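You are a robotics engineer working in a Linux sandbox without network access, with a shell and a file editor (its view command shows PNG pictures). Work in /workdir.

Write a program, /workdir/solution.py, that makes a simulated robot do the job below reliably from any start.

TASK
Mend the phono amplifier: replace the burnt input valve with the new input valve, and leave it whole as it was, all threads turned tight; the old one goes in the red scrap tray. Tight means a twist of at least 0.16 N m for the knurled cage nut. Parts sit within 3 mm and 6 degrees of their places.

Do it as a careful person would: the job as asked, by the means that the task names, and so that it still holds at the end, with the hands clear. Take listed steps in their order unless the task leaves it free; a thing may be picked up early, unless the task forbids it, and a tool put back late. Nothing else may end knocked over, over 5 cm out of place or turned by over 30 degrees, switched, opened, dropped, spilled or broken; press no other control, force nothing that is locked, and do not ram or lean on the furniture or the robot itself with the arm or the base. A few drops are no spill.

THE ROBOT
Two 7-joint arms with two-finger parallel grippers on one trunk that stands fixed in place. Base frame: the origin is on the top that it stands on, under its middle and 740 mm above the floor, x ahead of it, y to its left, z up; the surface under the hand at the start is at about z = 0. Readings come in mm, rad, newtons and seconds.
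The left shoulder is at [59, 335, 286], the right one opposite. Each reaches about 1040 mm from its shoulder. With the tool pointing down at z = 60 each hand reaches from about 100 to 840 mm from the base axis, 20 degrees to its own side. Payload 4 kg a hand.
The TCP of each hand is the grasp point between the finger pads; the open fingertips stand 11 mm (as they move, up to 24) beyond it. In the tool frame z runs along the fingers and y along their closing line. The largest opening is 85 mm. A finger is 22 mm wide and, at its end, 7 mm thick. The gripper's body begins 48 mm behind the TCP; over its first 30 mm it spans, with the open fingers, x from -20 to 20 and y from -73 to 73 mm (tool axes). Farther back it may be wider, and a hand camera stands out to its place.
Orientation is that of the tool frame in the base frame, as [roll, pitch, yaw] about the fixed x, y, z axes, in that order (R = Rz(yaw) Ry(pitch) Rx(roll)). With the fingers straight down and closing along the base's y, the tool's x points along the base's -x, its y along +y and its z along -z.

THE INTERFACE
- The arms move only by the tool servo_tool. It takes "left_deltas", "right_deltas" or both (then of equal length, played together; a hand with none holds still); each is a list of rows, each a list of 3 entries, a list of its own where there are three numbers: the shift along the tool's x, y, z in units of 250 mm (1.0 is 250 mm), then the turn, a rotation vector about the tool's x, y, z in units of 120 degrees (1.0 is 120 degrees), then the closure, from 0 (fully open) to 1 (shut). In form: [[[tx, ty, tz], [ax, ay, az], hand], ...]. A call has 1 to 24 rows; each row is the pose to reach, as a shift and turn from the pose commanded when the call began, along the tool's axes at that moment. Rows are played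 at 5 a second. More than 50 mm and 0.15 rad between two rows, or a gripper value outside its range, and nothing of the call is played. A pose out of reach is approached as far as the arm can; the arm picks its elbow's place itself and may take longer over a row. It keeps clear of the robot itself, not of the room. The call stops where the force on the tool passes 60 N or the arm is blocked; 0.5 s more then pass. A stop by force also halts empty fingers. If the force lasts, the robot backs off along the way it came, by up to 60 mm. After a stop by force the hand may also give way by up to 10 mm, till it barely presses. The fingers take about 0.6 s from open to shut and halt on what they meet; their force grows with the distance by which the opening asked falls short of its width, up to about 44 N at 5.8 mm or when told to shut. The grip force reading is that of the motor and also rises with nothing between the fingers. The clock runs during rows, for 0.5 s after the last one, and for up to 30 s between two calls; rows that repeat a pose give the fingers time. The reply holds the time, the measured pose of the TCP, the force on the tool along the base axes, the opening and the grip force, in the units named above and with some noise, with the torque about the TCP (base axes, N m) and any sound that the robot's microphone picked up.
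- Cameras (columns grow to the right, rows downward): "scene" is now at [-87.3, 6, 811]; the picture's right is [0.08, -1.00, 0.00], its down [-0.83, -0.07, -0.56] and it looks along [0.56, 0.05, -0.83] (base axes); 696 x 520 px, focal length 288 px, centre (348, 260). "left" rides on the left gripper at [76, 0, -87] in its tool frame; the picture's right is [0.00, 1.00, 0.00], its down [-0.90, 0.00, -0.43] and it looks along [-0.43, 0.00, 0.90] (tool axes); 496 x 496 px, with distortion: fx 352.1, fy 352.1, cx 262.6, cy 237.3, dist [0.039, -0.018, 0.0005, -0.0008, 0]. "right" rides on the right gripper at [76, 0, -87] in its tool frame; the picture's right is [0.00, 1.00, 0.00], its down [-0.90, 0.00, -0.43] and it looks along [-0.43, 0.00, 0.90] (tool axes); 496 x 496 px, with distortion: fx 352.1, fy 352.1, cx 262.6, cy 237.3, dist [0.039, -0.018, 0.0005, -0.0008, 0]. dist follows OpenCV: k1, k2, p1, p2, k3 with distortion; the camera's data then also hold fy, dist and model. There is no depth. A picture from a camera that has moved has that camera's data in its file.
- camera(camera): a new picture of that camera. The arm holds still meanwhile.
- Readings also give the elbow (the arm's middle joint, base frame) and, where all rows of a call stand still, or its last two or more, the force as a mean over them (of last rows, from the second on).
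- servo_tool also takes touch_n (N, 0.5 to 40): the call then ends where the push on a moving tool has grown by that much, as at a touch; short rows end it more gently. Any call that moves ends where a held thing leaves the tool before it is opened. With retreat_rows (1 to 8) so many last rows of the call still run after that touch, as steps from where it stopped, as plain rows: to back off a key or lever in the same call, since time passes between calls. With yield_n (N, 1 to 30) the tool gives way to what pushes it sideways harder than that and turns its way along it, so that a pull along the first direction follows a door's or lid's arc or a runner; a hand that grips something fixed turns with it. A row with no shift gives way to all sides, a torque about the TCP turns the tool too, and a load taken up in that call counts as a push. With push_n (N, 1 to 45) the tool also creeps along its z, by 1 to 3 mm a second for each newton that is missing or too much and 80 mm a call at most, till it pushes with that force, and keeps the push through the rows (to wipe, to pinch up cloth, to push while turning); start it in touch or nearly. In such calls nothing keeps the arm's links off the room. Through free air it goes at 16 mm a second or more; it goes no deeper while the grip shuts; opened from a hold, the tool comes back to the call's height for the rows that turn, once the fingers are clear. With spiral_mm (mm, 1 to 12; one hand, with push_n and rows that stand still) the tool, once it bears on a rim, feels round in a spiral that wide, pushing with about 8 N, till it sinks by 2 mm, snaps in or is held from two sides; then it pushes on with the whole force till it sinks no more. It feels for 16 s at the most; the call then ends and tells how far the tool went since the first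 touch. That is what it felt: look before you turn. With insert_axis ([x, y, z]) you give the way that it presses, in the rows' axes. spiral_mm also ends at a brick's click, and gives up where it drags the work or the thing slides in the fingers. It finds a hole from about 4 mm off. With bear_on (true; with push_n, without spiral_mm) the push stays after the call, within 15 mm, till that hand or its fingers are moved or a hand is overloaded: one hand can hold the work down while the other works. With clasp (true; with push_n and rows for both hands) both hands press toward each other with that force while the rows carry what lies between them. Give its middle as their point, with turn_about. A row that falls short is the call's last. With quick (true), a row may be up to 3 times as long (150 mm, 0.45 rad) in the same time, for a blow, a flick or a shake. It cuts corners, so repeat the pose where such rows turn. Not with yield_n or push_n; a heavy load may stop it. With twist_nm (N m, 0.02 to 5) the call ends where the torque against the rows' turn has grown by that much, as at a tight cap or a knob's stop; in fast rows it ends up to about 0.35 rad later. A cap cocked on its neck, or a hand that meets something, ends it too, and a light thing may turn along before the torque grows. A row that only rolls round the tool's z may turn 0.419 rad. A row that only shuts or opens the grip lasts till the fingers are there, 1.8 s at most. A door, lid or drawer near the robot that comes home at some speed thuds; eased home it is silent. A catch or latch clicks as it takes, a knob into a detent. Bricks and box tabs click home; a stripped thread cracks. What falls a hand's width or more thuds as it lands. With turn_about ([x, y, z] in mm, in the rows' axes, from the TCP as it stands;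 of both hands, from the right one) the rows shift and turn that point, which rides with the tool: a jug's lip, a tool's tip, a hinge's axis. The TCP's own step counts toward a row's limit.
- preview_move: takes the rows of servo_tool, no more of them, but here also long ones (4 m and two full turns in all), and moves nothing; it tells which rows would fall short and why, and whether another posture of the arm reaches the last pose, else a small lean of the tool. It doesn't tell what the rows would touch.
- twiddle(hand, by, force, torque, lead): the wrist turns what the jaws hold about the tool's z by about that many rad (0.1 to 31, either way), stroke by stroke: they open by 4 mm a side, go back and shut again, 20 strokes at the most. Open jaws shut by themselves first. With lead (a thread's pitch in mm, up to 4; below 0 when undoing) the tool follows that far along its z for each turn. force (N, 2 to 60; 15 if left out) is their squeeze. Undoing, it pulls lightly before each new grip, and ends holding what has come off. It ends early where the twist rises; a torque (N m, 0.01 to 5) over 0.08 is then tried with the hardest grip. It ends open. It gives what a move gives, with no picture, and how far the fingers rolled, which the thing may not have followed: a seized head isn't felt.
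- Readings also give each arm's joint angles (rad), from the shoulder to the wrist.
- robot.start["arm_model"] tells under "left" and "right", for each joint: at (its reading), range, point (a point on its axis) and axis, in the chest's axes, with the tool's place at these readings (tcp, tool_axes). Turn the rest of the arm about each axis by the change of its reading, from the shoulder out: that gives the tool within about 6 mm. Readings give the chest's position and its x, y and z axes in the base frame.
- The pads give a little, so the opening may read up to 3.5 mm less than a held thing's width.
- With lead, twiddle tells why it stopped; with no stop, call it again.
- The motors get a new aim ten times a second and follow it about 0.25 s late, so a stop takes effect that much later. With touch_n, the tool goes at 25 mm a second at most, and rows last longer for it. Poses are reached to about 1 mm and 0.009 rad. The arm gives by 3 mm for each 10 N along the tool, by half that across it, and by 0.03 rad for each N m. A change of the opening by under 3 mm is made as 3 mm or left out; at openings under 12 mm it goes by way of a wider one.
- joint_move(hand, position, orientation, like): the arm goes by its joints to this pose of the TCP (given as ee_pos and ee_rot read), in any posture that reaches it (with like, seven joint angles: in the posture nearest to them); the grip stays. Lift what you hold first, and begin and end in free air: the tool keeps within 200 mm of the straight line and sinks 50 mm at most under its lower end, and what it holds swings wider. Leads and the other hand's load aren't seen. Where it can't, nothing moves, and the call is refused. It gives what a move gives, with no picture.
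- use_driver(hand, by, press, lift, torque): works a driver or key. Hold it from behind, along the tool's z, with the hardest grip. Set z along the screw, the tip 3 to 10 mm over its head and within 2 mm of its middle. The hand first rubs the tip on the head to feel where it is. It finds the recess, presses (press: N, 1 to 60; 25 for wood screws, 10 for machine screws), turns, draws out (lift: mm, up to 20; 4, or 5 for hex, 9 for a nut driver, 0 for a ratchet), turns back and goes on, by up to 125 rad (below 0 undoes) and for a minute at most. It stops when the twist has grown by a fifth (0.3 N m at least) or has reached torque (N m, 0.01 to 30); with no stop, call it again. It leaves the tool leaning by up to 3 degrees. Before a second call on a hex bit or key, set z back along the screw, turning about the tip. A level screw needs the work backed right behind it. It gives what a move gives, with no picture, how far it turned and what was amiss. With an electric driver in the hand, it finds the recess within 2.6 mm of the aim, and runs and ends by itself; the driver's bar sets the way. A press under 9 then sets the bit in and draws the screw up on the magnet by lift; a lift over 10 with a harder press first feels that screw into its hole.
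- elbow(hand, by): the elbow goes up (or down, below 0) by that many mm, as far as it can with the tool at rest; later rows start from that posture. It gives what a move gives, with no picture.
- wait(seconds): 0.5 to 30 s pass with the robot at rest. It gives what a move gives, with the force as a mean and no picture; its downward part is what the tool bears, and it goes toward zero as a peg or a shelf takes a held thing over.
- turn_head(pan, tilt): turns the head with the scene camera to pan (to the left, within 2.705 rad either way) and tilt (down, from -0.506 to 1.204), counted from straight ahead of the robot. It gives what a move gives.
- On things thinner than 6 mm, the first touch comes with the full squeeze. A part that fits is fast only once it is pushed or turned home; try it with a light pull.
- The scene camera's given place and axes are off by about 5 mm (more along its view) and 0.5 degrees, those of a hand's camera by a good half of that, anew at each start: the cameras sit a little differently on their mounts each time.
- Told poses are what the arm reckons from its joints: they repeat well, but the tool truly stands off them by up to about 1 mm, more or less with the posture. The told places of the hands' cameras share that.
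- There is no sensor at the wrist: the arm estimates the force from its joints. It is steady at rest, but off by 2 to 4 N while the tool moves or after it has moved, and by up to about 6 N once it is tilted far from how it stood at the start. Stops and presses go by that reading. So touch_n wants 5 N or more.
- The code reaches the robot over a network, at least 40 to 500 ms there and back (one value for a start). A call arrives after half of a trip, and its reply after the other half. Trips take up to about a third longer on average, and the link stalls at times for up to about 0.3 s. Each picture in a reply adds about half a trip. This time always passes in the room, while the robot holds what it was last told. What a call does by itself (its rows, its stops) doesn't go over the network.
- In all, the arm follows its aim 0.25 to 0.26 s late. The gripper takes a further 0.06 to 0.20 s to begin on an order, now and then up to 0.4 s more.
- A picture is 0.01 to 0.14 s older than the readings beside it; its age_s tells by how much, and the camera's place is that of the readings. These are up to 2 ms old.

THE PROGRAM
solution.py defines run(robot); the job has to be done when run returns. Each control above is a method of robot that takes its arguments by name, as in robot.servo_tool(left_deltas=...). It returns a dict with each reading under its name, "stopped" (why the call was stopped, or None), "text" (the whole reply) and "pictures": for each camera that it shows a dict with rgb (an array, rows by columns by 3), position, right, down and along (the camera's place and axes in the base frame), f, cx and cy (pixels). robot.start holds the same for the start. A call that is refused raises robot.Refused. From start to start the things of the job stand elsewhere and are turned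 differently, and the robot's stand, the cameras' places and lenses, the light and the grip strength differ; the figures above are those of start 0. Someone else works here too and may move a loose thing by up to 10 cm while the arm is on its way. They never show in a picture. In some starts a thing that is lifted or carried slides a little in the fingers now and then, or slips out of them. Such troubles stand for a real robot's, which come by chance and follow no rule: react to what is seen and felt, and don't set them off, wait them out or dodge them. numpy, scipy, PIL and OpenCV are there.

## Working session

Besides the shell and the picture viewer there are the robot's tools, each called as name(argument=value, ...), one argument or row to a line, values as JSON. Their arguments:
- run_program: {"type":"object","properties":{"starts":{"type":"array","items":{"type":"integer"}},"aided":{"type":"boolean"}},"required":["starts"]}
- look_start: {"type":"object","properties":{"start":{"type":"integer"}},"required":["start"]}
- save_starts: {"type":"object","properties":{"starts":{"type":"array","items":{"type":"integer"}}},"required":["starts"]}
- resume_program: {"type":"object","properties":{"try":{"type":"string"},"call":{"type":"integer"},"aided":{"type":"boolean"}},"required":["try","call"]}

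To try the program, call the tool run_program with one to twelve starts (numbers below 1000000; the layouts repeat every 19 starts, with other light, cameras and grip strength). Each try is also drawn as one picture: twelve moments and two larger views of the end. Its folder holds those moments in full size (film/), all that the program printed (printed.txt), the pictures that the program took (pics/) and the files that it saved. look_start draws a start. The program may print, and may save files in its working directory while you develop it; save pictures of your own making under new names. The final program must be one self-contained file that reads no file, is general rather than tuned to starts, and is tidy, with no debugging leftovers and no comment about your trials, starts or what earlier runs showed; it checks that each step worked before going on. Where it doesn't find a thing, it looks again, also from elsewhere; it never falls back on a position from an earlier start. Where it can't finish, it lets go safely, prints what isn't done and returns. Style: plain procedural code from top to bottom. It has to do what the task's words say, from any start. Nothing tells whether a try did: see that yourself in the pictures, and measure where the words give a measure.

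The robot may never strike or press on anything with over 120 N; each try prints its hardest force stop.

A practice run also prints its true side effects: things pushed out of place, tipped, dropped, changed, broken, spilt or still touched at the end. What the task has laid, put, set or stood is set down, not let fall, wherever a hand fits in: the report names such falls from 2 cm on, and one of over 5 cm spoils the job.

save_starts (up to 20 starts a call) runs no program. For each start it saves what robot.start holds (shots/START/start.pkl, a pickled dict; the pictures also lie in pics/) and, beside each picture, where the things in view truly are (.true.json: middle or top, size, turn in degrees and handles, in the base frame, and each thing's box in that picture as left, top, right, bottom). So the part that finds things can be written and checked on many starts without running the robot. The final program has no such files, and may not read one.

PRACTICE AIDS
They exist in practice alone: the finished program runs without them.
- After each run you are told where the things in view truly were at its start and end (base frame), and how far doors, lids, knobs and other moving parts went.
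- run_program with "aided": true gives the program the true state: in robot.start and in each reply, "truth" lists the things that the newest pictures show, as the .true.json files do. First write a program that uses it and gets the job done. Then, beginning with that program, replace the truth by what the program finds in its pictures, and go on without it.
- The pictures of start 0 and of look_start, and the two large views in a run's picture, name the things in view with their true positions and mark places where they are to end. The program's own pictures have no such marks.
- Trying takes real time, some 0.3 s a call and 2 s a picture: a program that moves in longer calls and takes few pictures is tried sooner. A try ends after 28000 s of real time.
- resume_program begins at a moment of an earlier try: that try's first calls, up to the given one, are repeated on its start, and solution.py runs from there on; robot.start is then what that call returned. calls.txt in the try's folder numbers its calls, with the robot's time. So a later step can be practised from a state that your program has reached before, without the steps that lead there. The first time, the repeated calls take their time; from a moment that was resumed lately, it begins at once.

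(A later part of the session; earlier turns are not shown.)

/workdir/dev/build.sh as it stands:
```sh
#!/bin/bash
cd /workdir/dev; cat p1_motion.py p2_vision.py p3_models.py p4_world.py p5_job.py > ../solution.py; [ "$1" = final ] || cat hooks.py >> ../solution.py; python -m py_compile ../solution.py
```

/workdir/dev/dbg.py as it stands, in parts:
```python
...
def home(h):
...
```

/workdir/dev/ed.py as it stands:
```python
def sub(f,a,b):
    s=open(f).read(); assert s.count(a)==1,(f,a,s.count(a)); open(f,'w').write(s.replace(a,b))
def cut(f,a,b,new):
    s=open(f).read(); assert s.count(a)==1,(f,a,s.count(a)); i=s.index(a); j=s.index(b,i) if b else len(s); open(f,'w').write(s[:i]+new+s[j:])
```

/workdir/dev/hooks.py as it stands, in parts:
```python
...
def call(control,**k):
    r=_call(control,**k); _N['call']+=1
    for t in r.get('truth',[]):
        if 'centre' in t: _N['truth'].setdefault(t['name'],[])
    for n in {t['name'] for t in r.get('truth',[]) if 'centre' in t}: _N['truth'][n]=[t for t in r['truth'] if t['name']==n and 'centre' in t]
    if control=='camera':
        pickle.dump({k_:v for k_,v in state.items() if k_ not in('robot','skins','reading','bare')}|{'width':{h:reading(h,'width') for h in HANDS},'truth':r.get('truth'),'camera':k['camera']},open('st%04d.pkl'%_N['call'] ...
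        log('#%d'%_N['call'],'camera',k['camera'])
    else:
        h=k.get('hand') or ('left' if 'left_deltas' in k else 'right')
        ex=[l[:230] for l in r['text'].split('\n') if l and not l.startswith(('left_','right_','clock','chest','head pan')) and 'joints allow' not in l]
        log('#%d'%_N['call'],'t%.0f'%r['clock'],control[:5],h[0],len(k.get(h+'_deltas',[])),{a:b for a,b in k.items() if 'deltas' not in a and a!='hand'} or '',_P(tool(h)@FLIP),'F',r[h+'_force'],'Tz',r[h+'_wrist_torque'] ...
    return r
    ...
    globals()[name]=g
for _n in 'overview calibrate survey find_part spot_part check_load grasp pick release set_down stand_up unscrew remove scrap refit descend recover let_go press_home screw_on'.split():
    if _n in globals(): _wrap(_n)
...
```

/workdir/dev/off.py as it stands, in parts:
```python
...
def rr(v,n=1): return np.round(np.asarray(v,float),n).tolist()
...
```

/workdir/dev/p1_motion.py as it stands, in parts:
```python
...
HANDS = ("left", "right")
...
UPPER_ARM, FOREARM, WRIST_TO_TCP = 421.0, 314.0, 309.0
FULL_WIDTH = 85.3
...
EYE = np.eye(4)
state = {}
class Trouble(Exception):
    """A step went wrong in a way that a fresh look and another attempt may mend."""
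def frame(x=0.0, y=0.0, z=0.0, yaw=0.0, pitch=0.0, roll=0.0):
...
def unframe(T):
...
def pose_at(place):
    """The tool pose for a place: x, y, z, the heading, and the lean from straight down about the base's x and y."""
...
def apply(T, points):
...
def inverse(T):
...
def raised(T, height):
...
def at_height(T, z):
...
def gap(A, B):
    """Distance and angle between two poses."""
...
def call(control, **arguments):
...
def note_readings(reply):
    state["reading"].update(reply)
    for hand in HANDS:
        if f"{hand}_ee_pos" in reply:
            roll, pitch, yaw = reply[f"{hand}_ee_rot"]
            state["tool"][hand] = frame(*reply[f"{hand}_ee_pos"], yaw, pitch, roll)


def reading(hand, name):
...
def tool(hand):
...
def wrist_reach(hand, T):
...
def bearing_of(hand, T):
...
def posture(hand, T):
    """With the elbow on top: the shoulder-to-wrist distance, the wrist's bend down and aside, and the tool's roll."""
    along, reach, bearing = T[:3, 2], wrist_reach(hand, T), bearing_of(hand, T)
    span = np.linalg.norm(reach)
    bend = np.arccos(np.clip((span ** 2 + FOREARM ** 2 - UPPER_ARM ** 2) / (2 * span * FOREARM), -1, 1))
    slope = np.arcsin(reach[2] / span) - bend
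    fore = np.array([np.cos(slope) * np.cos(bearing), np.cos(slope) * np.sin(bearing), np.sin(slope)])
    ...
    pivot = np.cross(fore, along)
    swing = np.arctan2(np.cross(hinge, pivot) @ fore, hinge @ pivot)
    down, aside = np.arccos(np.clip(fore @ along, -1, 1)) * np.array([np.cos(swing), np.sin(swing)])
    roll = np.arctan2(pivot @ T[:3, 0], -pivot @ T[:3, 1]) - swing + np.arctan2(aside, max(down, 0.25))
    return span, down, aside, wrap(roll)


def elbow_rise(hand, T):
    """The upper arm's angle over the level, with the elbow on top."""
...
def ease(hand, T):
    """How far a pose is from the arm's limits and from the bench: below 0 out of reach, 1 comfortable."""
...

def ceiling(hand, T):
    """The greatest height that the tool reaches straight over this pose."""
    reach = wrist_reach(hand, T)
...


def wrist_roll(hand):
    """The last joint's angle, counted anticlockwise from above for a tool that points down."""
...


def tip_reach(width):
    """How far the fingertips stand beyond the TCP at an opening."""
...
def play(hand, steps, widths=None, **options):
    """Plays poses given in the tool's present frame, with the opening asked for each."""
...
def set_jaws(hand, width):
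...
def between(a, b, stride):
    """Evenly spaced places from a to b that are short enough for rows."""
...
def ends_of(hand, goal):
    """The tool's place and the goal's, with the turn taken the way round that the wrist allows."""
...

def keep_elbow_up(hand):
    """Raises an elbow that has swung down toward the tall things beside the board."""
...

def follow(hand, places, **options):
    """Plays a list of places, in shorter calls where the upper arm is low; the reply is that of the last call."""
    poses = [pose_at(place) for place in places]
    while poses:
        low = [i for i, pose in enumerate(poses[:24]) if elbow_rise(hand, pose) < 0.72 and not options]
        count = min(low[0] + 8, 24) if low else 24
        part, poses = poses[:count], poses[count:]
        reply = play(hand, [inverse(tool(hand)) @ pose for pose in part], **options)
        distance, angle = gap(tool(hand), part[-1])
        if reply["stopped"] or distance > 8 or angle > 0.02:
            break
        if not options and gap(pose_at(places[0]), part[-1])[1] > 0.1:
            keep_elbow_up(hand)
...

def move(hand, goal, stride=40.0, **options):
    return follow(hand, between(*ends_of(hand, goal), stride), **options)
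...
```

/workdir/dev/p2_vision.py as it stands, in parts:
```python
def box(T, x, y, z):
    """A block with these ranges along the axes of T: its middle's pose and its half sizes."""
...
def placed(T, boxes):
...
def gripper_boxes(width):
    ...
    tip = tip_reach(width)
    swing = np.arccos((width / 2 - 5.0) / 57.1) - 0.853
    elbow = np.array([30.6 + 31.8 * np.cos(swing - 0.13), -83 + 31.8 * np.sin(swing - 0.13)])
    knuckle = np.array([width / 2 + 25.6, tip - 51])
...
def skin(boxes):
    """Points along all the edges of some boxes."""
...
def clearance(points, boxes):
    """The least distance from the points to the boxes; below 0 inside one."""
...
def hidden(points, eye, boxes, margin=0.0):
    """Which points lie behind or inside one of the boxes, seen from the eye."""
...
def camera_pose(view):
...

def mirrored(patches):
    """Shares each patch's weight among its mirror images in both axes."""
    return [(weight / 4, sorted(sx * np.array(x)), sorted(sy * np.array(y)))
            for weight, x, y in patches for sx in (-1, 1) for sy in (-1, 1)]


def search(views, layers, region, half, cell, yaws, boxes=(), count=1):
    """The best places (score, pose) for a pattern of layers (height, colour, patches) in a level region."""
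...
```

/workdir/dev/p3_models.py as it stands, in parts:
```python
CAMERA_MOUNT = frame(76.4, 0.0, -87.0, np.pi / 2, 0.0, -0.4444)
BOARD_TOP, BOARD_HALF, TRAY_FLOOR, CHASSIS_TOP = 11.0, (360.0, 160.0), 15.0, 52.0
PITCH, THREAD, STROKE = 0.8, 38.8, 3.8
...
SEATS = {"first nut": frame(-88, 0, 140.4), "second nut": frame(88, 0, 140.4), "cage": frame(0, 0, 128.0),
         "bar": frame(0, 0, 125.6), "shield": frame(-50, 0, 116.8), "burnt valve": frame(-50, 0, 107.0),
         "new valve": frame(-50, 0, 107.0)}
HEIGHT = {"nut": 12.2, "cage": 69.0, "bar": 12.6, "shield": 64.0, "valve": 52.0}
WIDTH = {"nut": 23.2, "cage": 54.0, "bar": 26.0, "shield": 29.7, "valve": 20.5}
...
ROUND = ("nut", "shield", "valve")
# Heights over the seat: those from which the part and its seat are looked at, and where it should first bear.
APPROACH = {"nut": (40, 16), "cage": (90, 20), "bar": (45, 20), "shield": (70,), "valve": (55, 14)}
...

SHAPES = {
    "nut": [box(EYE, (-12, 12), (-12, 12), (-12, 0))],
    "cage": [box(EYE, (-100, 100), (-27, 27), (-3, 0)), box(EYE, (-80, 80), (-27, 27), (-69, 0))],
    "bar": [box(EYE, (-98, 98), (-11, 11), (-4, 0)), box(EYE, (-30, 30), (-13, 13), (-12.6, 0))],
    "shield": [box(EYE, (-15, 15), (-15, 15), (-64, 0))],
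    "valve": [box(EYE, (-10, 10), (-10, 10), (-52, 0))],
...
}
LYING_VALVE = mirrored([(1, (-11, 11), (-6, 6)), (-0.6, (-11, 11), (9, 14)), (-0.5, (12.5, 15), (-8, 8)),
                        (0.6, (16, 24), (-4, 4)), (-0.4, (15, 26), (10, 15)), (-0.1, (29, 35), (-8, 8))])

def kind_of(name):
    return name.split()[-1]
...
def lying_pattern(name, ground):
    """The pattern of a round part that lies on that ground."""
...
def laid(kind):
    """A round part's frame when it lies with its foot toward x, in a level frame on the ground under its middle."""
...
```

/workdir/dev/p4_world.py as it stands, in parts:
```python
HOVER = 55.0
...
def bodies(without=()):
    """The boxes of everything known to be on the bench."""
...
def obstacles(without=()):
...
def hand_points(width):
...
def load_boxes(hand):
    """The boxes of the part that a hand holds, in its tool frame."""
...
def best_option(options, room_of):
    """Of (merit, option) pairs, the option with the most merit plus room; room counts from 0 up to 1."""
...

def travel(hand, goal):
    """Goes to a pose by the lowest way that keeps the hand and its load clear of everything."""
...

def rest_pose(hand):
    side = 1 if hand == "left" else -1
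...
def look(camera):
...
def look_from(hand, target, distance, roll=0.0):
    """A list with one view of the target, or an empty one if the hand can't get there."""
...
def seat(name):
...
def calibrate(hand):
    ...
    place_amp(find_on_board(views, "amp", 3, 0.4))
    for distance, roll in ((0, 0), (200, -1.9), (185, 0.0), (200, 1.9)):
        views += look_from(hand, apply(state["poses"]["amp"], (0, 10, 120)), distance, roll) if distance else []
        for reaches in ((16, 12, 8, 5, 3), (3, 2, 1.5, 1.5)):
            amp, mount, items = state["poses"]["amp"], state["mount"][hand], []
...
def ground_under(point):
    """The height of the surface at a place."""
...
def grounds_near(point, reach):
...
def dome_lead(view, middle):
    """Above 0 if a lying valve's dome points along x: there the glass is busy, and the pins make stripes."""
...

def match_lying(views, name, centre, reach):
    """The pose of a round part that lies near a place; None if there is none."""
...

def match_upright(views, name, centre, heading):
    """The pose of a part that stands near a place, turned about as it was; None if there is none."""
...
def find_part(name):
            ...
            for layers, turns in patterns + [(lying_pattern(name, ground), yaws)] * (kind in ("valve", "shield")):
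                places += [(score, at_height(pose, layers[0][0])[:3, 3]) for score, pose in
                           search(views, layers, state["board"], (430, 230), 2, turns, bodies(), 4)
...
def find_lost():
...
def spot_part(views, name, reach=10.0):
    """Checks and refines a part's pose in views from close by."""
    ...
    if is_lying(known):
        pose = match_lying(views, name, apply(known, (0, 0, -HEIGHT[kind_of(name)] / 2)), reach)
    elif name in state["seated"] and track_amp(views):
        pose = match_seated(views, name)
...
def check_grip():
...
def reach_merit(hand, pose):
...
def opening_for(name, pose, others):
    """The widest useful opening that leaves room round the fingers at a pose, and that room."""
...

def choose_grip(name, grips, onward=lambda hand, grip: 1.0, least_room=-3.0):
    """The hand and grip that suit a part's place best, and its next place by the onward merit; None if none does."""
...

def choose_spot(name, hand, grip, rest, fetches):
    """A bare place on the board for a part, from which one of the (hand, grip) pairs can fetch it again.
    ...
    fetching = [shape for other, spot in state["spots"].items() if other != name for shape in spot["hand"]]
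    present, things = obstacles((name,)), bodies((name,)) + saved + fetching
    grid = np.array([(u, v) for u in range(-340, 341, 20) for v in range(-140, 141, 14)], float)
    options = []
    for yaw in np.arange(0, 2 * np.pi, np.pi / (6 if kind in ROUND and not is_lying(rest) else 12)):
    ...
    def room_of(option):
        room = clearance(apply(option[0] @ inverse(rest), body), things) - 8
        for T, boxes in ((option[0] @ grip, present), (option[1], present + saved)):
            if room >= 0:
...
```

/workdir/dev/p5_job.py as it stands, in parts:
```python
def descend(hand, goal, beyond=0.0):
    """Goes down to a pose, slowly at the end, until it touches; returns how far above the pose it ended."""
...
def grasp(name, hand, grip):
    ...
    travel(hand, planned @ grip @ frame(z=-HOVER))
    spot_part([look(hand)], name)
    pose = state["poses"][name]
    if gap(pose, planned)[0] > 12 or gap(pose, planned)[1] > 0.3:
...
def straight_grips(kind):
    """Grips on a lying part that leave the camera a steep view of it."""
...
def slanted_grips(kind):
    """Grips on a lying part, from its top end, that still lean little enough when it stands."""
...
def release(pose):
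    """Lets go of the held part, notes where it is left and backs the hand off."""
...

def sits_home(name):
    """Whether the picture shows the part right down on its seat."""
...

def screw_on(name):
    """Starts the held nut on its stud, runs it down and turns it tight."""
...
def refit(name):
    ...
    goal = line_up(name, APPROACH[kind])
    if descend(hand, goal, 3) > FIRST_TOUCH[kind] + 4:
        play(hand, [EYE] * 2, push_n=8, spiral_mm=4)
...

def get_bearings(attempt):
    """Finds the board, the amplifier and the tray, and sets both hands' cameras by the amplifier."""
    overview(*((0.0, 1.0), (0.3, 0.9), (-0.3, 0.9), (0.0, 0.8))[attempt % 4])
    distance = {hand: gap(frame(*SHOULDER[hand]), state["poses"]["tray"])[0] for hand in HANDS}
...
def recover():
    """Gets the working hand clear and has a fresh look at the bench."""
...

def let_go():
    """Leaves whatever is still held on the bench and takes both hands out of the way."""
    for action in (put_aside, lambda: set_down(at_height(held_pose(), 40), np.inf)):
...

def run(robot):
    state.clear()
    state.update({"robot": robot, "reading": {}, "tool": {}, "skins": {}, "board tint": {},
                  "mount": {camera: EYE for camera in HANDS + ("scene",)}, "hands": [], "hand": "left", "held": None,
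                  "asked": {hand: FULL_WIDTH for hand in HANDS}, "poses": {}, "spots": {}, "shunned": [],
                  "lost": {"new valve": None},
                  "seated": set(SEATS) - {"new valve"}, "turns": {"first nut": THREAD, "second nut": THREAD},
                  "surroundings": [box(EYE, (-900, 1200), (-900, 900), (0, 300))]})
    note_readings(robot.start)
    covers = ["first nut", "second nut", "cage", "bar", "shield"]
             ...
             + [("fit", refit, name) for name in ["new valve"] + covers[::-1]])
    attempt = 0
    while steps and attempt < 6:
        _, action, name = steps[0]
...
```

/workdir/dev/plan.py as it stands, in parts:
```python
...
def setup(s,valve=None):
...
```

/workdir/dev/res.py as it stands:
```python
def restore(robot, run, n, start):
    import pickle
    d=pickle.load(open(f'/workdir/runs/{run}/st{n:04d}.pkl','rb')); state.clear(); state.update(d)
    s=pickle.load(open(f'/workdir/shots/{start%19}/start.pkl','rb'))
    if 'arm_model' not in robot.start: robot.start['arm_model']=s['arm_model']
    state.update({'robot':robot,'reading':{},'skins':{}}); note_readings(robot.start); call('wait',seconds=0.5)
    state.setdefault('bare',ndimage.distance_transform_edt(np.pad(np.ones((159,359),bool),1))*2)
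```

```bash
cd /workdir/dev && grep -ho "\['[^]]*snap[^]]*\]\|\[\"[^]]*snap[^]]*\]" ../runs/018_*/log.txt | sed -E 's/[-0-9.]+/N/g' | sort | uniq -c | sort -rn | head -8 | cut -c1-260; grep -ho "sound[^'\"]*" ../runs/01[3-9]_*/log.txt | sort | uniq -c | sort -rn | head; cat t34.py | head -60
```

```text
      4 ['heard: snap']
      1 ['heard: snap', "stopped in row N (right hand): the force on the tool changed by as much as was asked; the commanded pose now lies on the row's line, as far along as the tool got"]
from off import *
E=pickle.load(open('/tmp/ly2.pkl','rb'))
def both(P): return [(w/2,x,sorted(s*np.array(y))) for w,x,y in P for s in(-1,1)]
def test(P,verbose=False):
    K=stencil(P,0,0.5); R=[]
    for d in E:
        o=[]
        for k in (K,K[::-1,::-1].copy()):
            s=cv2.filter2D(d['g'].astype(np.float32),-1,k,borderType=cv2.BORDER_CONSTANT); i,j=np.unravel_index(s.argmax(),s.shape); o.append((s.max(),(j-112)/2,(i-48)/2))
        R.append([*o[0],o[1][0],d['e'][0]/d['e'][2],d['e'][1]/d['e'][2],d['lead']])
    R=np.array(R); a=np.polyfit(R[:,4],R[:,1],1); res=R[:,1]-np.polyval(a,R[:,4])
    print('fit',rr(a),'res sd %.2f max %.1f'%(res.std(),abs(res).max()),'y sd %.2f'%R[:,2].std(),'score',rr(np.percentile(R[:,0],[0,5,50]),2),'dirmargin',rr(np.percentile(R[:,0]-R[:,3],[0,5,25,50]),2),'comb',rr(np.percentile(R[:,0]-R[:,3]-R[:,6],[0,5,25,50]),2))
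    if verbose:
        for k in np.argsort(-abs(res))[:6]: print(E[k]['r'],E[k]['n'],rr(R[k],2),rr(res[k]))
A=both([(1,(-23,10),(-5,5)),(-0.5,(-34,-27),(-8,8)),(-0.2,(13,17),(-5,5)),(-0.3,(-24,26),(11,15))])
test([(w*.5,x,y) for w,x,y in LYING_VALVE]+[(w*.5,x,y) for w,x,y in A],1)
test(both([(1,(-23,11),(-5,5)),(0.1,(17,25),(-4,4)),(-0.4,(-32,-26),(-7,7)),(-0.25,(13,16),(-7,7)),(-0.45,(-24,26),(10,15))]),1)
test(both([(0.7,(-11,11),(-5,5)),(0.4,(-24,-15),(-4,4)),(0.1,(17,25),(-4,4)),(-0.2,(-33,-27),(-7,7)),(-0.25,(12.5,15),(-8,8)),(-0.15,(-15,-12.5),(-8,8)),(-0.6,(-24,26),(10,15))]),1)
test(both([(0.7,(-11,11),(-5,5)),(0.45,(-24,-15),(-4,4)),(0.15,(17,25),(-4,4)),(-0.35,(-33,-27),(-7,7)),(-0.25,(12.5,15),(-8,8)),(-0.15,(-15,-12.5),(-8,8)),(-0.55,(-24,26),(10,15))]),1)
```

```bash
cd /workdir/dev && cat > /tmp/e.py <<'E'
import sys; sys.path.insert(0,'/workdir/dev')
from ed import *
f='p1_motion.py'
cut(f,'def ceiling(','def wrist_roll','''def within_reach(hand, T, height):
    """The height nearest to the given one that the tool reaches straight over or under this pose."""
    reach = wrist_reach(hand, T)
    limits = T[2, 3] - reach[2] + np.sqrt(np.maximum(np.array([275.0, 718.0]) ** 2 - reach[:2] @ reach[:2], 0))
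    return float(np.clip(height, *limits))


''')
cut(f,'def keep_elbow_up(','def move(','''def follow(hand, places, **options):
    """Plays a list of places in as many calls as it takes; the reply is that of the last call."""
    for first in range(0, len(places), 24):
        poses = [pose_at(place) for place in places[first:first + 24]]
        reply = play(hand, [inverse(tool(hand)) @ pose for pose in poses], **options)
        distance, angle = gap(tool(hand), poses[-1])
        if reply["stopped"] or distance > 8 or angle > 0.02:
            break
    return reply


''')
s=open(f).read().rstrip('\n')+'''


def swing(hand, goal):
    """Goes to a nearby pose in free air by the joints, which brings the elbow back on top."""
    if ease(hand, goal) < -0.3:
        return move(hand, goal)
    side, place = 1 if hand == "left" else -1, unframe(goal)
    span, down, _, roll = posture(hand, goal)
    bend = np.arccos(np.clip((span ** 2 - UPPER_ARM ** 2 - FOREARM ** 2) / (2 * UPPER_ARM * FOREARM), -1, 1))
    angles = np.array([-side * bearing_of(hand, goal), np.pi / 2 - elbow_rise(hand, goal), 0, bend, 0, down, -side * roll])
    try:
        return call("joint_move", hand=hand, position=place[:3].tolist(), orientation=place[:2:-1].tolist(),
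                    like=angles.tolist())
    except state["robot"].Refused:
        return move(hand, goal)


'''
open(f,'w').write(s)
sub(f,'''    state["reading"].update(reply)
''','''    state["reading"].update(reply)
    state["snapped"] |= "heard: snap" in reply.get("text", "")
''')
sub('p2_vision.py','''    swing = np.arccos((width / 2 - 5.0) / 57.1) - 0.853
    elbow = np.array([30.6 + 31.8 * np.cos(swing - 0.13), -83 + 31.8 * np.sin(swing - 0.13)])''','''    crank = np.arccos((width / 2 - 5.0) / 57.1) - 0.983
    elbow = np.array([30.6 + 31.8 * np.cos(crank), -83 + 31.8 * np.sin(crank)])''')
sub(f,'''    swing = np.arctan2(np.cross(hinge, pivot) @ fore, hinge @ pivot)
    down, aside = np.arccos(np.clip(fore @ along, -1, 1)) * np.array([np.cos(swing), np.sin(swing)])
    roll = np.arctan2(pivot @ T[:3, 0], -pivot @ T[:3, 1]) - swing + np.arctan2(aside, max(down, 0.25))''','''    twist = np.arctan2(np.cross(hinge, pivot) @ fore, hinge @ pivot)
    down, aside = np.arccos(np.clip(fore @ along, -1, 1)) * np.array([np.cos(twist), np.sin(twist)])
    roll = np.arctan2(pivot @ T[:3, 0], -pivot @ T[:3, 1]) - twist + np.arctan2(aside, max(down, 0.25))''')
cut('p2_vision.py','def mirrored(','def search(','''def mirrored(patches):
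    """Shares each patch's weight with its mirror image across the x axis."""
    return [(weight / 2, x, sorted(side * np.array(y))) for weight, x, y in patches for side in (-1, 1)]


''')

f='p3_models.py'
sub(f,'''[box(EYE, (-100, 100), (-27, 27), (-3, 0)), box(EYE, (-80, 80), (-27, 27), (-69, 0))]''','''[box(EYE, (-100, 100), (-27, 27), (-69, 0))]''')
cut(f,'LYING_VALVE =','def kind_of','''LYING_VALVE = mirrored([(0.7, (-11, 11), (-5, 5)), (0.45, (-24, -15), (-4, 4)), (0.15, (17, 25), (-4, 4)),
                        (-0.35, (-33, -27), (-7, 7)), (-0.25, (12.5, 15), (-8, 8)), (-0.15, (-15, -12.5), (-8, 8)),
                        (-0.55, (-24, 26), (10, 15))])


''')
cut(f,'# Heights over the seat','SHAPES =','''# Heights over the seat: those from which a part and its seat are looked at, and the greatest at which it may bear.
APPROACH = {"nut": (40, 16), "cage": (90, 20), "bar": (45, 20), "shield": (70,), "valve": (55, 14)}
FIRST_TOUCH = {"nut": 7.5, "cage": 0.7, "bar": 0.7, "shield": 3.5, "valve": 10.0}

''')

f='p4_world.py'
cut(f,'def travel(','def rest_pose','''def clear_way(hand, a, b):
    """The lowest row of places from over a to over b that keeps the hand and its load clear of everything."""
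    points, boxes = hand_points(max(reading(hand, "width"), state["asked"][hand])), obstacles()
    if load_boxes(hand):
        points = np.vstack([points, skin(load_boxes(hand))])
    direct, ways = [a] + between(a, b, 30), []
    for height in [0, *np.arange(max(a[2], b[2]), 440, 20)]:
        way = [np.array([*p[:2], max(p[2], within_reach(hand, pose_at(p), height)), *p[3:]]) for p in direct]
        ways.append((min(clearance(apply(pose_at(p), points), boxes) for p in way), way))
        if ways[-1][0] > 30:
            break
    enough = min(30 if len(direct) > 4 else 15, max(room for room, _ in ways) - 2)
    return next(way for room, way in ways if room > enough)


def travel(hand, goal):
    """Goes to a pose: up, across in short swings of the joints, and down."""
    if abs(reading(hand, "joint angles")[2]) > 0.8:
        high = at_height(tool(hand), within_reach(hand, tool(hand), max(tool(hand)[2, 3], 330)))
        move(hand, high, 30)
        swing(hand, high)
    a, b = ends_of(hand, goal)
    way = clear_way(hand, a, b)
    count = int(max(np.linalg.norm((b - a)[:3]) / 150, abs(b[3] - a[3]) / 1.6, np.linalg.norm((b - a)[4:]) / 0.5)) + 1
    legs = [(move, pose_at(way[0]))] * int(way[0][2] > a[2] + 1)
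    legs += [(swing if len(way) > 4 else move, pose_at(way[round(i * (len(way) - 1) / count)])) for i in range(1, count + 1)]
    for go, pose in legs + [(move, goal)]:
        stopped = go(hand, pose)["stopped"]
        if load_boxes(hand):
            check_grip()
        if stopped or gap(tool(hand), pose)[0] > 6 or gap(tool(hand), pose)[1] > 0.05:
            raise Trouble(f"the {hand} hand didn't get where it was sent ({stopped})")


''')
sub(f,'''    for distance, roll in ((0, 0), (200, -1.9), (185, 0.0), (200, 1.9)):
        views += look_from(hand, apply(state["poses"]["amp"], (0, 10, 120)), distance, roll) if distance else []
''','''    for stop in (None, (-60, -1.9), (-75, 0.0), (75, 0.0), (60, 1.9)):
        views += look_from(hand, apply(state["poses"]["amp"], (stop[0], 10, 120)), 200, stop[1]) if stop else []
''')
cut(f,'def match_lying(','def match_upright','''def match_lying(views, name, centre, reach, known=None):
    """The pose of a round part that lies near a place, most likely the same way round as known; None if there is none."""
    kind, boxes, matches = kind_of(name), bodies((name,)), []
    for ground in grounds_near(centre, reach):
        layers = lying_pattern(name, ground)
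        _, rough = search(views, layers, frame(*centre[:2]), (reach + 38, reach + 38), 1.0,
                          np.radians(np.arange(0, 360, 5)), boxes)[0]
        for turn in (0, np.pi):
            score, pose = search(views, layers, rough @ frame(yaw=turn), (44, 24), 0.5,
                                 np.radians(np.arange(-6, 7, 1.5)), boxes)[0]
            pose = at_height(pose, layers[0][0])
            if layers[0][2] is LYING_VALVE:
                # The glass seems shifted along its axis, the more so the flatter it is seen.
                eyes = np.array([apply(inverse(pose), camera_pose(view)[:3, 3]) for view in views])
                pose = pose @ frame(6.6 * np.mean(eyes[:, 0] / eyes[:, 2]) - 1.3)
            merit = score - np.mean([dome_lead(view, pose) for view in views])
            pose = at_height(pose, ground) @ laid(kind)
            merit += 0.0 if known is None else 0.3 * known[:3, 2] @ pose[:3, 2]
            if score > 0.55 and ground_under(apply(pose, (0, 0, -HEIGHT[kind] / 2))) == ground:
                matches.append((merit, pose))
    merit, pose = max(matches, key=lambda match: match[0], default=(0, None))
    return pose if merit > 0.85 or name != "new valve" else None


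''')
sub(f,'''-HEIGHT[kind_of(name)] / 2)), reach)
''','''-HEIGHT[kind_of(name)] / 2)), reach, known)
''')
sub(f,'''places += [(score, at_height(pose, layers[0][0])[:3, 3]) for score, pose in''','''places += [(score - 0.2 * (ground == CHASSIS_TOP), at_height(pose, layers[0][0])[:3, 3]) for score, pose in''')
cut(f,'def choose_grip(','def choose_spot','''def in_sight(name, pose):
    """Whether the hand's camera has a free view of a part's top from this tool pose."""
    top = raised(state["poses"][name], 5)[None, :3, 3]
    return not hidden(top, (pose @ CAMERA_MOUNT)[:3, 3], bodies((name,)), 2.0)[0]


def choose_grip(name, grips, onward=lambda hand, grip: 1.0, least_room=-3.0):
    """The hand and grip that suit a part's place best, and its next place by the onward merit; None if none does."""
    pose, others, options = state["poses"][name], obstacles((name,)), []
    for hand in state["hands"]:
        for grip in grips:
            merit = reach_merit(hand, pose @ grip)
            merit = min(merit, onward(hand, grip)) if merit > 0 else merit
            if merit > 0:
                sight = 0.5 * in_sight(name, pose @ grip) + in_sight(name, pose @ grip @ frame(z=-HOVER))
                options.append((merit + sight + 0.4 * (hand == state["hand"]), (hand, grip)))
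    return best_option(options, lambda option: (opening_for(name, pose @ option[1], others)[1] - least_room) / 12)


''')

f='p5_job.py'
sub(f,'''    spot_part([look(hand)], name)
    in_hand =''','''    if in_sight(name, tool(hand)):
        spot_part([look(hand)], name)
    in_hand =''')
cut(f,'def sits_home(','def screw_on','''def push_until_snap(hand, home, forces):
    """Pushes straight down, harder each time, toward the height at which the work would be home."""
    for force in forces:
        if not state["snapped"]:
            a, b = ends_of(hand, at_height(tool(hand), home - 0.3 * force - 2))
            push = force - max(reading(hand, "force")[2] - 3, 0)
            follow(hand, between(a, b, 1.2), touch_n=float(np.clip(push, 8, 40)))


def plug_in(name, goal):
    """Pushes the held valve into its socket, trying a little to each side if its pins bear on the rim."""
    hand = state["hand"]
    for x, y in ((0, 0), (-1.5, 0), (1.5, 0), (0, -1.2), (0, 1.2)):
        if x or y:
            move(hand, at_height(tool(hand), goal[2, 3] + 12), 5)
            descend(hand, goal @ frame(x, y))
        push_until_snap(hand, goal[2, 3], (20, 32, 44)[:2 + (state["attempt"] > 0)])
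        if state["snapped"]:
            return
    raise Trouble(f"the {name} doesn't snap in")


def press_down(name):
    """Presses a part home with the fingertips, as it would slide between the pads."""
    hand, top = state["hand"], tool(state["hand"]).copy()
    top[:3, 3] = seat(name)[:3, 3] - tip_reach(10) * top[:3, 2]
    set_jaws(hand, 10)
    descend(hand, top, 3)
    for force in (20, 32, 45):
        if not state["snapped"]:
            play(hand, [EYE] * 7, push_n=force)
    move(hand, raised(top, 40), 10)
    set_jaws(hand, WIDTH[kind_of(name)] + 16)


''')
cut(f,'''    if descend(hand, goal, 3) > FIRST_TOUCH''','def get_bearings','''    state["snapped"] = False
    short = descend(hand, goal, 3)
    for width in (2.5, 4):
        if short > FIRST_TOUCH[kind]:
            play(hand, [EYE] * 2, push_n=8, spiral_mm=width)
            short = tool(hand)[2, 3] - goal[2, 3]
    check_grip()
    if short > FIRST_TOUCH[kind] + 2:
        raise Trouble(f"the {name} doesn't go down on its seat")
    if kind == "valve":
        plug_in(name, goal)
    if kind == "nut":
        screw_on(name)
    else:
        state["seated"].add(name)
        release(seat(name))
    if kind == "shield" and not state["snapped"]:
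        press_down(name)
        if not state["snapped"]:
            raise Trouble(f"the {name} doesn't snap on")
    spot_part([look(hand)], name)
    if state["poses"][name][2, 3] - seat(name)[2, 3] > (0.9 if kind in ("cage", "bar") and state["attempt"] < 2 else 2.5):
        raise Trouble(f"the {name} sits too high")


''')
sub(f,'''def get_bearings(attempt):''','''def get_bearings():''')
sub(f,'''[attempt % 4])''','''[state["attempt"] % 4])''')
cut(f,'def run(robot):','    note_readings(robot.start)','''def run(robot):
    state.clear()
    state.update({"robot": robot, "reading": {}, "tool": {}, "asked": {hand: FULL_WIDTH for hand in HANDS},
                  "mount": {camera: EYE for camera in HANDS + ("scene",)}, "board tint": {}, "skins": {},
                  "hands": [], "hand": "left", "held": None, "snapped": False, "attempt": 0,
                  "surroundings": [box(EYE, (-900, 1200), (-900, 900), (0, 300))],
                  "poses": {}, "spots": {}, "shunned": [], "lost": {"new valve": None},
                  "seated": set(SEATS) - {"new valve"}, "turns": {"first nut": THREAD, "second nut": THREAD}})
''')
cut(f,'''    attempt = 0
    while''','    let_go()\n    print','''    while steps and state["attempt"] < 6:
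        _, action, name = steps[0]
        try:
            if action is None:
                get_bearings()
            else:
                if state["attempt"]:
                    recover()
                find_lost()
                action(name)
            steps, state["attempt"] = steps[1:], 0
        except (Trouble, robot.Refused) as trouble:
            print(f"Trying again: {trouble}")
            state["attempt"] += 1
''')
sub('hooks.py','press_home screw_on','plug_in press_down screw_on')
sub('hooks.py',' sits_home','')
sub('res.py',"    state.update({'robot':robot,","    state.setdefault('snapped',False); state.setdefault('attempt',0)\n    state.update({'robot':robot,")
sub('hooks.py',"""{a:b for a,b in k.items() if 'deltas' not in a and a!='hand'}""","""{a:b for a,b in k.items() if 'deltas' not in a and a not in('hand','position','orientation','like')}""")
E
python /tmp/e.py && ./build.sh && grep -n "ceiling\|keep_elbow\|sits_home" p*.py; (python plan.py 0 1 2 3 4 5 6 7 8 9 > /tmp/pa.txt 2>&1 & python plan.py 10 11 12 13 14 15 16 17 18 > /tmp/pb.txt 2>&1; wait; cat /tmp/pa.txt /tmp/pb.txt | cut -c1-330)
```

```text
0 2 !!!!! no hand new valve 0s
1 2 new:L1.0/-1~17>0.6L new:L0.8/11~46>0.4 fir:L0.8/4>1.0 sec:L0.9/4>1.0 cag:L1.0/21>1.0 bar:L1.0/10>1.0 shi:L1.0/12>1.0 bur:L1.0/17>1.0 new:L0.1/17=1.0 shi:L1.0/27=1.0 bar:L1.0/12=1.0 cag:L1.0/68=1.0 sec:L1.0/12=0.9 fir:L1.0/12=0.8 17s
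2 2 new:L1.0/11~0>1.0L new:L1.0/11~46>1.0 fir:L0.4/4>1.0 sec:L0.7/4>1.0 cag:L1.0/21>1.0 bar:L1.0/10>1.0 shi:L0.8/12>0.7 bur:L0.8/17>0.9 new:L1.0/14=0.8 shi:L0.7/34=0.8 bar:L1.0/12=1.0 cag:L1.0/24=1.0 sec:L1.0/12=0.7 fir:L0.9/12=0.4 16s
3 2 new:L1.0/5~0>1.0L new:L0.5/11~46>1.0 fir:L0.5/4>0.8 sec:L0.9/4>1.0 cag:L1.0/21>1.0 bar:L1.0/10>0.8 shi:L1.0/12>0.8 bur:L1.0/17>0.9 new:L1.0/27=1.0 shi:L0.8/26=1.0 bar:L0.8/12=1.0 cag:L1.0/24=1.0 sec:L1.0/12=0.9 fir:L1.0/12=0.5 15s
4 2 new:R0.5/11~0>1.0L new:L0.8/11~46>0.7 fir:R0.9/4>1.0 sec:R0.9/4>1.0 cag:R1.0/21>1.0 bar:R1.0/10>1.0 shi:R1.0/12>0.9 bur:R1.0/17>1.0 new:R1.0/14=1.0 shi:R0.9/20=1.0 bar:R1.0/12=1.0 cag:R1.0/35=1.0 sec:R1.0/12=0.9 fir:R1.0/12=0.9 13s
5 2 new:L0.8/11~0>1.0L new:L0.9/11~46>1.0 fir:L0.5/-3>1.0 sec:L0.8/4>0.9 cag:L1.0/21>1.0 bar:L1.0/10>1.0 shi:L0.8/12>0.8 bur:L0.8/17>0.9 new:L1.0/28=0.8 shi:L0.8/12=0.8 bar:L1.0/12=1.0 cag:L1.0/21=1.0 sec:L1.0/12=0.8 fir:L1.0/12=0.5 16s
6 2 new:L1.0/5~0>0.7L new:R0.8/11~46>1.0 fir:R0.9/4>1.0 sec:R0.8/4>0.8 cag:R1.0/21>1.0 bar:R1.0/10>0.9 shi:R1.0/10>1.0 bur:R1.0/10>1.0 new:R0.9/14=1.0 shi:R1.0/16=1.0 bar:R0.9/12=1.0 cag:R1.0/28=1.0 sec:R0.8/12=0.8 fir:R1.0/12=0.9 13s
7 2 new:L0.6/11~0>1.0L new:R0.8/11~46>0.8 fir:R0.9/4>1.0 sec:R0.9/4>1.0 cag:R1.0/21>1.0 bar:R1.0/10>0.6 shi:R1.0/10>1.0 bur:R1.0/10>1.0 new:R1.0/23=1.0 shi:R1.0/24=1.0 bar:R0.6/12=1.0 cag:R1.0/24=1.0 sec:R0.9/12=0.9 fir:R1.0/12=0.9 13s
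8 2 new:L0.7/0~0>0.9L new:R0.8/11~46>0.8 fir:R0.7/4>1.0 sec:R0.9/4>1.0 cag:R1.0/21>1.0 bar:R1.0/10>0.8 shi:R0.8/10>1.0 bur:R0.7/10>1.0 new:R1.0/13=0.7 shi:R1.0/29=0.8 bar:R0.8/12=1.0 cag:R1.0/13=1.0 sec:R1.0/12=0.9 fir:R1.0/12=0.7 18s
9 2 new:L1.0/-1~0>1.0L new:R0.8/11~0>1.0L new:L1.0/11~46>0.7 fir:R0.9/4>1.0 sec:L0.6/4>0.8 cag:L0.9/21>0.9 bar:L0.8/10>1.0 shi:L0.7/12>1.0 bur:L0.8/17>1.0 new:L1.0/28=0.8 shi:L1.0/16=0.7 bar:L1.0/12=0.8 cag:L0.9/21=0.9 sec:L1.0/10=0.6 fir:R1.0/12=0.9 22s
10 2 new:L1.0/3~0>1.0L new:L0.4/8~46>1.0 fir:L0.7/4>1.0 sec:L0.9/4>0.9 cag:L1.0/21>1.0 bar:L1.0/10>1.0 shi:L1.0/12>1.0 bur:L1.0/17>1.0 new:L1.0/11=1.0 shi:L1.0/11=1.0 bar:L1.0/12=1.0 cag:L1.0/14=1.0 sec:L0.9/12=0.9 fir:L1.0/9=0.7 14s
11 2 new:L1.0/11~0>0.2L new:R0.2/11~46>0.8 fir:R0.9/4>1.0 sec:R0.5/4>0.9 cag:R1.0/21>1.0 bar:R1.0/10>0.7 shi:R1.0/10>1.0 bur:R1.0/10>1.0 new:R1.0/21=1.0 shi:R1.0/18=1.0 bar:R0.7/12=1.0 cag:R1.0/57=1.0 sec:L1.0/11=0.9 fir:R1.0/12=0.9 13s
12 2 new:L1.0/11~0>1.0L new:R0.8/7~46>0.7 fir:R0.8/4>0.9 sec:R0.9/4>1.0 cag:R1.0/21>1.0 bar:R1.0/10>1.0 shi:R1.0/12>0.9 bur:R1.0/17>1.0 new:R1.0/17=1.0 shi:R0.9/18=1.0 bar:R1.0/11=1.0 cag:R1.0/25=1.0 sec:R1.0/10=0.9 fir:R1.0/12=0.8 14s
13 2 new:R0.8/10~0>1.0L new:L1.0/11~46>0.9 fir:L0.6/4>1.0 sec:L0.9/4>1.0 cag:L1.0/21>1.0 bar:L1.0/10>1.0 shi:L1.0/12>0.9 bur:L1.0/17>1.0 new:L1.0/19=1.0 shi:L0.9/24=1.0 bar:L1.0/12=1.0 cag:L1.0/26=1.0 sec:L1.0/10=0.9 fir:L1.0/9=0.6 13s
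14 2 new:R1.0/0~0>0.5L new:L0.7/11~46>1.0 fir:L0.9/4>1.0 sec:L0.7/4>1.0 cag:L1.0/21>1.0 bar:L1.0/10>1.0 shi:L1.0/10>0.6 bur:L1.0/10>1.0 new:L1.0/14=1.0 shi:L0.6/34=0.9 bar:L1.0/12=1.0 cag:L1.0/27=1.0 sec:L1.0/12=0.7 fir:L1.0/4=0.9 15s
15 2 new:R0.9/4~17>1.0L new:L1.0/11~0>1.0L new:R0.8/11~46>1.0 fir:R0.9/4>0.6 sec:R0.9/4>0.4 cag:R1.0/21>0.9 bar:R1.0/10>1.0 shi:R1.0/10>0.9 bur:R1.0/10>1.0 new:R1.0/19=1.0 shi:R0.9/23=1.0 bar:R1.0/12=1.0 cag:R0.9/18=1.0 sec:R0.4/12=0.9 fir:R1.0/12=0.9 18s
16 2 new:L0.9/11~17>0.8L new:L0.9/11~46>0.8 fir:L0.6/4>1.0 sec:L0.6/4>0.8 cag:L1.0/21>1.0 bar:L1.0/10>1.0 shi:L1.0/10>1.0 bur:L1.0/10>0.9 new:L1.0/15=0.9 shi:L1.0/17=0.9 bar:L1.0/12=1.0 cag:L1.0/30=1.0 sec:L1.0/12=0.6 fir:L0.9/12=0.6 14s
17 2 new:L1.0/2~0>0.8L new:R1.0/11~46>1.0 fir:R0.9/4>1.0 sec:R0.8/4>0.9 cag:R1.0/21>1.0 bar:R1.0/10>1.0 shi:R1.0/10>1.0 bur:R1.0/10>1.0 new:L1.0/12=1.0 shi:L1.0/20=1.0 bar:L1.0/12=0.9 cag:L1.0/25=1.0 sec:L1.0/9=0.7 fir:L1.0/12=0.6 14s
18 2 new:L1.0/11~0>1.0L new:L1.0/11~46>1.0 fir:L0.8/4>1.0 sec:L0.9/4>1.0 cag:L1.0/21>1.0 bar:L1.0/10>1.0 shi:L1.0/12>0.6 bur:L1.0/17>0.8 new:L1.0/14=1.0 shi:L0.6/22=1.0 bar:L1.0/12=1.0 cag:L1.0/25=1.0 sec:L1.0/12=0.9 fir:L0.9/12=0.8 15s
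```

```bash
cd /workdir/dev && python - <<'E'
from plan import *
setup(0); P=state['poses']['new valve']; print(rr(unframe(P)), rr(apply(inverse(state['board']),P[:3,3])), rr(apply(inverse(state['poses']['amp']),P[:3,3])))
for h in HANDS:
    for g in straight_grips('valve')+slanted_grips('valve'):
        pts=apply(P@g,hand_points(27))
        print(h,rr(reach_merit(h,P@g)),rr(opening_for('new valve',P@g,obstacles(('new valve',)))),{n:rr(clearance(pts,placed(p,SHAPES[kind_of(n)])),0) for n,p in state['poses'].items() if n in('amp','cage','tray','first nut','second nut')},rr(clearance(pts,state['surroundings'])))
E
grep -h "choose_grip new" ../runs/014_start0/log.txt
```

```text
[597.2, 49.2, 21.2, 2.7, -1.6, 0.0] [172.5, -63.4, 21.2] [165.0, -60.8, 21.2]
left -1.1 [36.5, -5.6] {'tray': 9.0, 'amp': 15.0, 'cage': -5.0, 'first nut': 172.0, 'second nut': 17.0} 10.5
left -1.1 [36.5, 5.5] {'tray': 9.0, 'amp': 15.0, 'cage': 16.0, 'first nut': 175.0, 'second nut': 25.0} 10.4
left -1.1 [36.5, 5.5] {'tray': 9.0, 'amp': 16.0, 'cage': 23.0, 'first nut': 181.0, 'second nut': 37.0} 10.4
left 1.0 [36.5, -5.6] {'tray': 9.0, 'amp': 15.0, 'cage': -5.0, 'first nut': 172.0, 'second nut': 17.0} 10.5
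left 1.0 [36.5, -5.6] {'tray': 8.0, 'amp': 1.0, 'cage': -5.0, 'first nut': 172.0, 'second nut': 15.0} 10.4
left 1.0 [36.5, -5.6] {'tray': 8.0, 'amp': 1.0, 'cage': -5.0, 'first nut': 172.0, 'second nut': 16.0} 10.4
left -1.9 [36.5, 4.5] {'tray': 9.0, 'amp': 18.0, 'cage': 31.0, 'first nut': 190.0, 'second nut': 45.0} 10.3
left -2.2 [36.5, 4.3] {'tray': 9.0, 'amp': 19.0, 'cage': 34.0, 'first nut': 194.0, 'second nut': 51.0} 10.3
right -0.1 [36.5, -5.6] {'tray': 9.0, 'amp': 15.0, 'cage': -5.0, 'first nut': 172.0, 'second nut': 17.0} 10.5
right -0.5 [36.5, 5.5] {'tray': 9.0, 'amp': 15.0, 'cage': 16.0, 'first nut': 175.0, 'second nut': 25.0} 10.4
right -1.1 [36.5, 5.5] {'tray': 9.0, 'amp': 16.0, 'cage': 23.0, 'first nut': 181.0, 'second nut': 37.0} 10.4
right 0.6 [36.5, -5.6] {'tray': 9.0, 'amp': 15.0, 'cage': -5.0, 'first nut': 172.0, 'second nut': 17.0} 10.5
right 0.5 [36.5, -5.6] {'tray': 8.0, 'amp': 1.0, 'cage': -5.0, 'first nut': 172.0, 'second nut': 15.0} 10.4
right 0.2 [36.5, -5.6] {'tray': 8.0, 'amp': 1.0, 'cage': -5.0, 'first nut': 172.0, 'second nut': 16.0} 10.4
right -1.2 [36.5, 4.5] {'tray': 9.0, 'amp': 18.0, 'cage': 31.0, 'first nut': 190.0, 'second nut': 45.0} 10.3
right -1.4 [36.5, 4.3] {'tray': 9.0, 'amp': 19.0, 'cage': 34.0, 'first nut': 194.0, 'second nut': 51.0} 10.3
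 = choose_grip new valve None 
 = choose_grip new valve (left,[15.9, 0.0, -26.0][180.0, -90.0, 180.0]) 
 = choose_grip new valve (right,[18.1, 0.0, -18.1][0.0, 58.5, 0.0]^) 
 = choose_grip new valve (right,[18.1, 0.0, -18.1][0.0, 58.5, 0.0]^) 
 = choose_grip new valve (right,[18.1, 0.0, -18.1][0.0, 58.5, 0.0]^) 
 = choose_grip new valve (right,[18.1, 0.0, -18.1][0.0, 58.5, 0.0]^) 
 = choose_grip new valve (right,[18.1, 0.0, -18.1][0.0, 58.5, 0.0]^) 
 = choose_grip new valve (right,[18.1, 0.0, -18.1][0.0, 58.5, 0.0]^) 
 = choose_grip new valve (right,[18.1, 0.0, -18.1][0.0, 58.5, 0.0]^) 
 = choose_grip new valve (right,[18.1, 0.0, -18.1][0.0, 58.5, 0.0]^) 
 = choose_grip new valve (right,[18.1, 0.0, -18.1][0.0, 58.5, 0.0]^) 
 = choose_grip new valve (right,[18.1, 0.0, -18.1][0.0, 58.5, 0.0]^) 
```

```bash
cd /workdir/dev && cat > /tmp/e.py <<'E'
import sys; sys.path.insert(0,'/workdir/dev')
from ed import *
sub('p3_models.py','''[box(EYE, (-100, 100), (-27, 27), (-69, 0))]''','''[box(EYE, (-100, 100), (-27, 27), (-3, 0)), box(EYE, (-80, 80), (-27, 27), (-69, 0))]''')
f='p4_world.py'
sub(f,'''    present, things = obstacles((name,)), bodies((name,)) + saved + fetching
''','''    present, things = obstacles((name,)), bodies((name,)) + saved
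    column = np.vstack([body * [1, 1, 0] + [0, 0, height] for height in (8, HEIGHT["cage"], 110)])
''')
sub(f,'''        room = clearance(apply(option[0] @ inverse(rest), body), things) - 8
''','''        level = option[0] @ inverse(rest)
        room = min(clearance(apply(level, column), things), clearance(apply(level, body), things + fetching)) - 8
''')
E
python /tmp/e.py && ./build.sh; (python plan.py 0 1 2 3 4 5 6 7 8 9 > /tmp/pa.txt 2>&1 & python plan.py 10 11 12 13 14 15 16 17 18 > /tmp/pb.txt 2>&1; wait; cat /tmp/pa.txt /tmp/pb.txt | awk '{print $1,$3,$4,$5, ($0~/!!!/?$0:""), $NF}')
```

```text
0 new:L1.0/1~0>0.6L new:R0.9/11~46>0.7 fir:R0.9/4>1.0  13s
1 new:L1.0/-1~17>0.6L new:L0.8/11~46>0.4 fir:L0.8/4>1.0  18s
2 new:L1.0/11~0>1.0L new:L1.0/11~46>1.0 fir:L0.4/4>1.0  18s
3 new:L1.0/5~0>1.0L new:L0.5/11~46>0.9 fir:L0.5/4>0.8  16s
4 new:R0.5/11~0>1.0L new:L0.8/11~46>0.7 fir:R0.9/4>1.0  14s
5 new:L0.8/11~0>1.0L new:L0.9/11~46>1.0 fir:L0.5/-3>1.0  17s
6 new:L1.0/5~0>0.7L new:R0.8/11~46>1.0 fir:R0.9/4>1.0  15s
7 new:L0.6/11~0>1.0L new:R0.8/11~46>0.8 fir:R0.9/4>1.0  15s
8 new:L0.7/0~0>0.9L new:R0.8/11~46>0.8 fir:R0.7/4>1.0  22s
9 new:L1.0/-1~0>1.0L new:R0.8/11~0>1.0L new:L1.0/11~46>0.7  23s
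10 new:L1.0/3~0>1.0L new:L0.4/8~46>1.0 fir:L0.7/4>1.0  14s
11 new:L1.0/11~0>0.2L new:R0.2/11~46>0.8 fir:R0.9/4>1.0  15s
12 new:L1.0/11~0>1.0L new:R0.8/7~46>0.7 fir:R0.8/4>0.9  15s
13 new:R0.8/10~0>1.0L new:L1.0/11~46>0.9 fir:L0.6/4>1.0  14s
14 new:R1.0/0~0>0.5L new:L0.7/11~46>1.0 fir:L0.9/4>1.0  16s
15 new:R0.9/4~17>1.0L new:L1.0/11~0>1.0L new:R0.8/11~46>1.0  19s
16 new:L0.9/11~17>0.8L new:L0.9/11~46>0.8 fir:L0.6/4>1.0  14s
17 new:L1.0/2~0>0.8L new:R1.0/11~46>1.0 fir:R0.9/4>1.0  15s
18 new:L1.0/11~0>1.0L new:L1.0/11~46>1.0 fir:L0.8/4>1.0  16s
```

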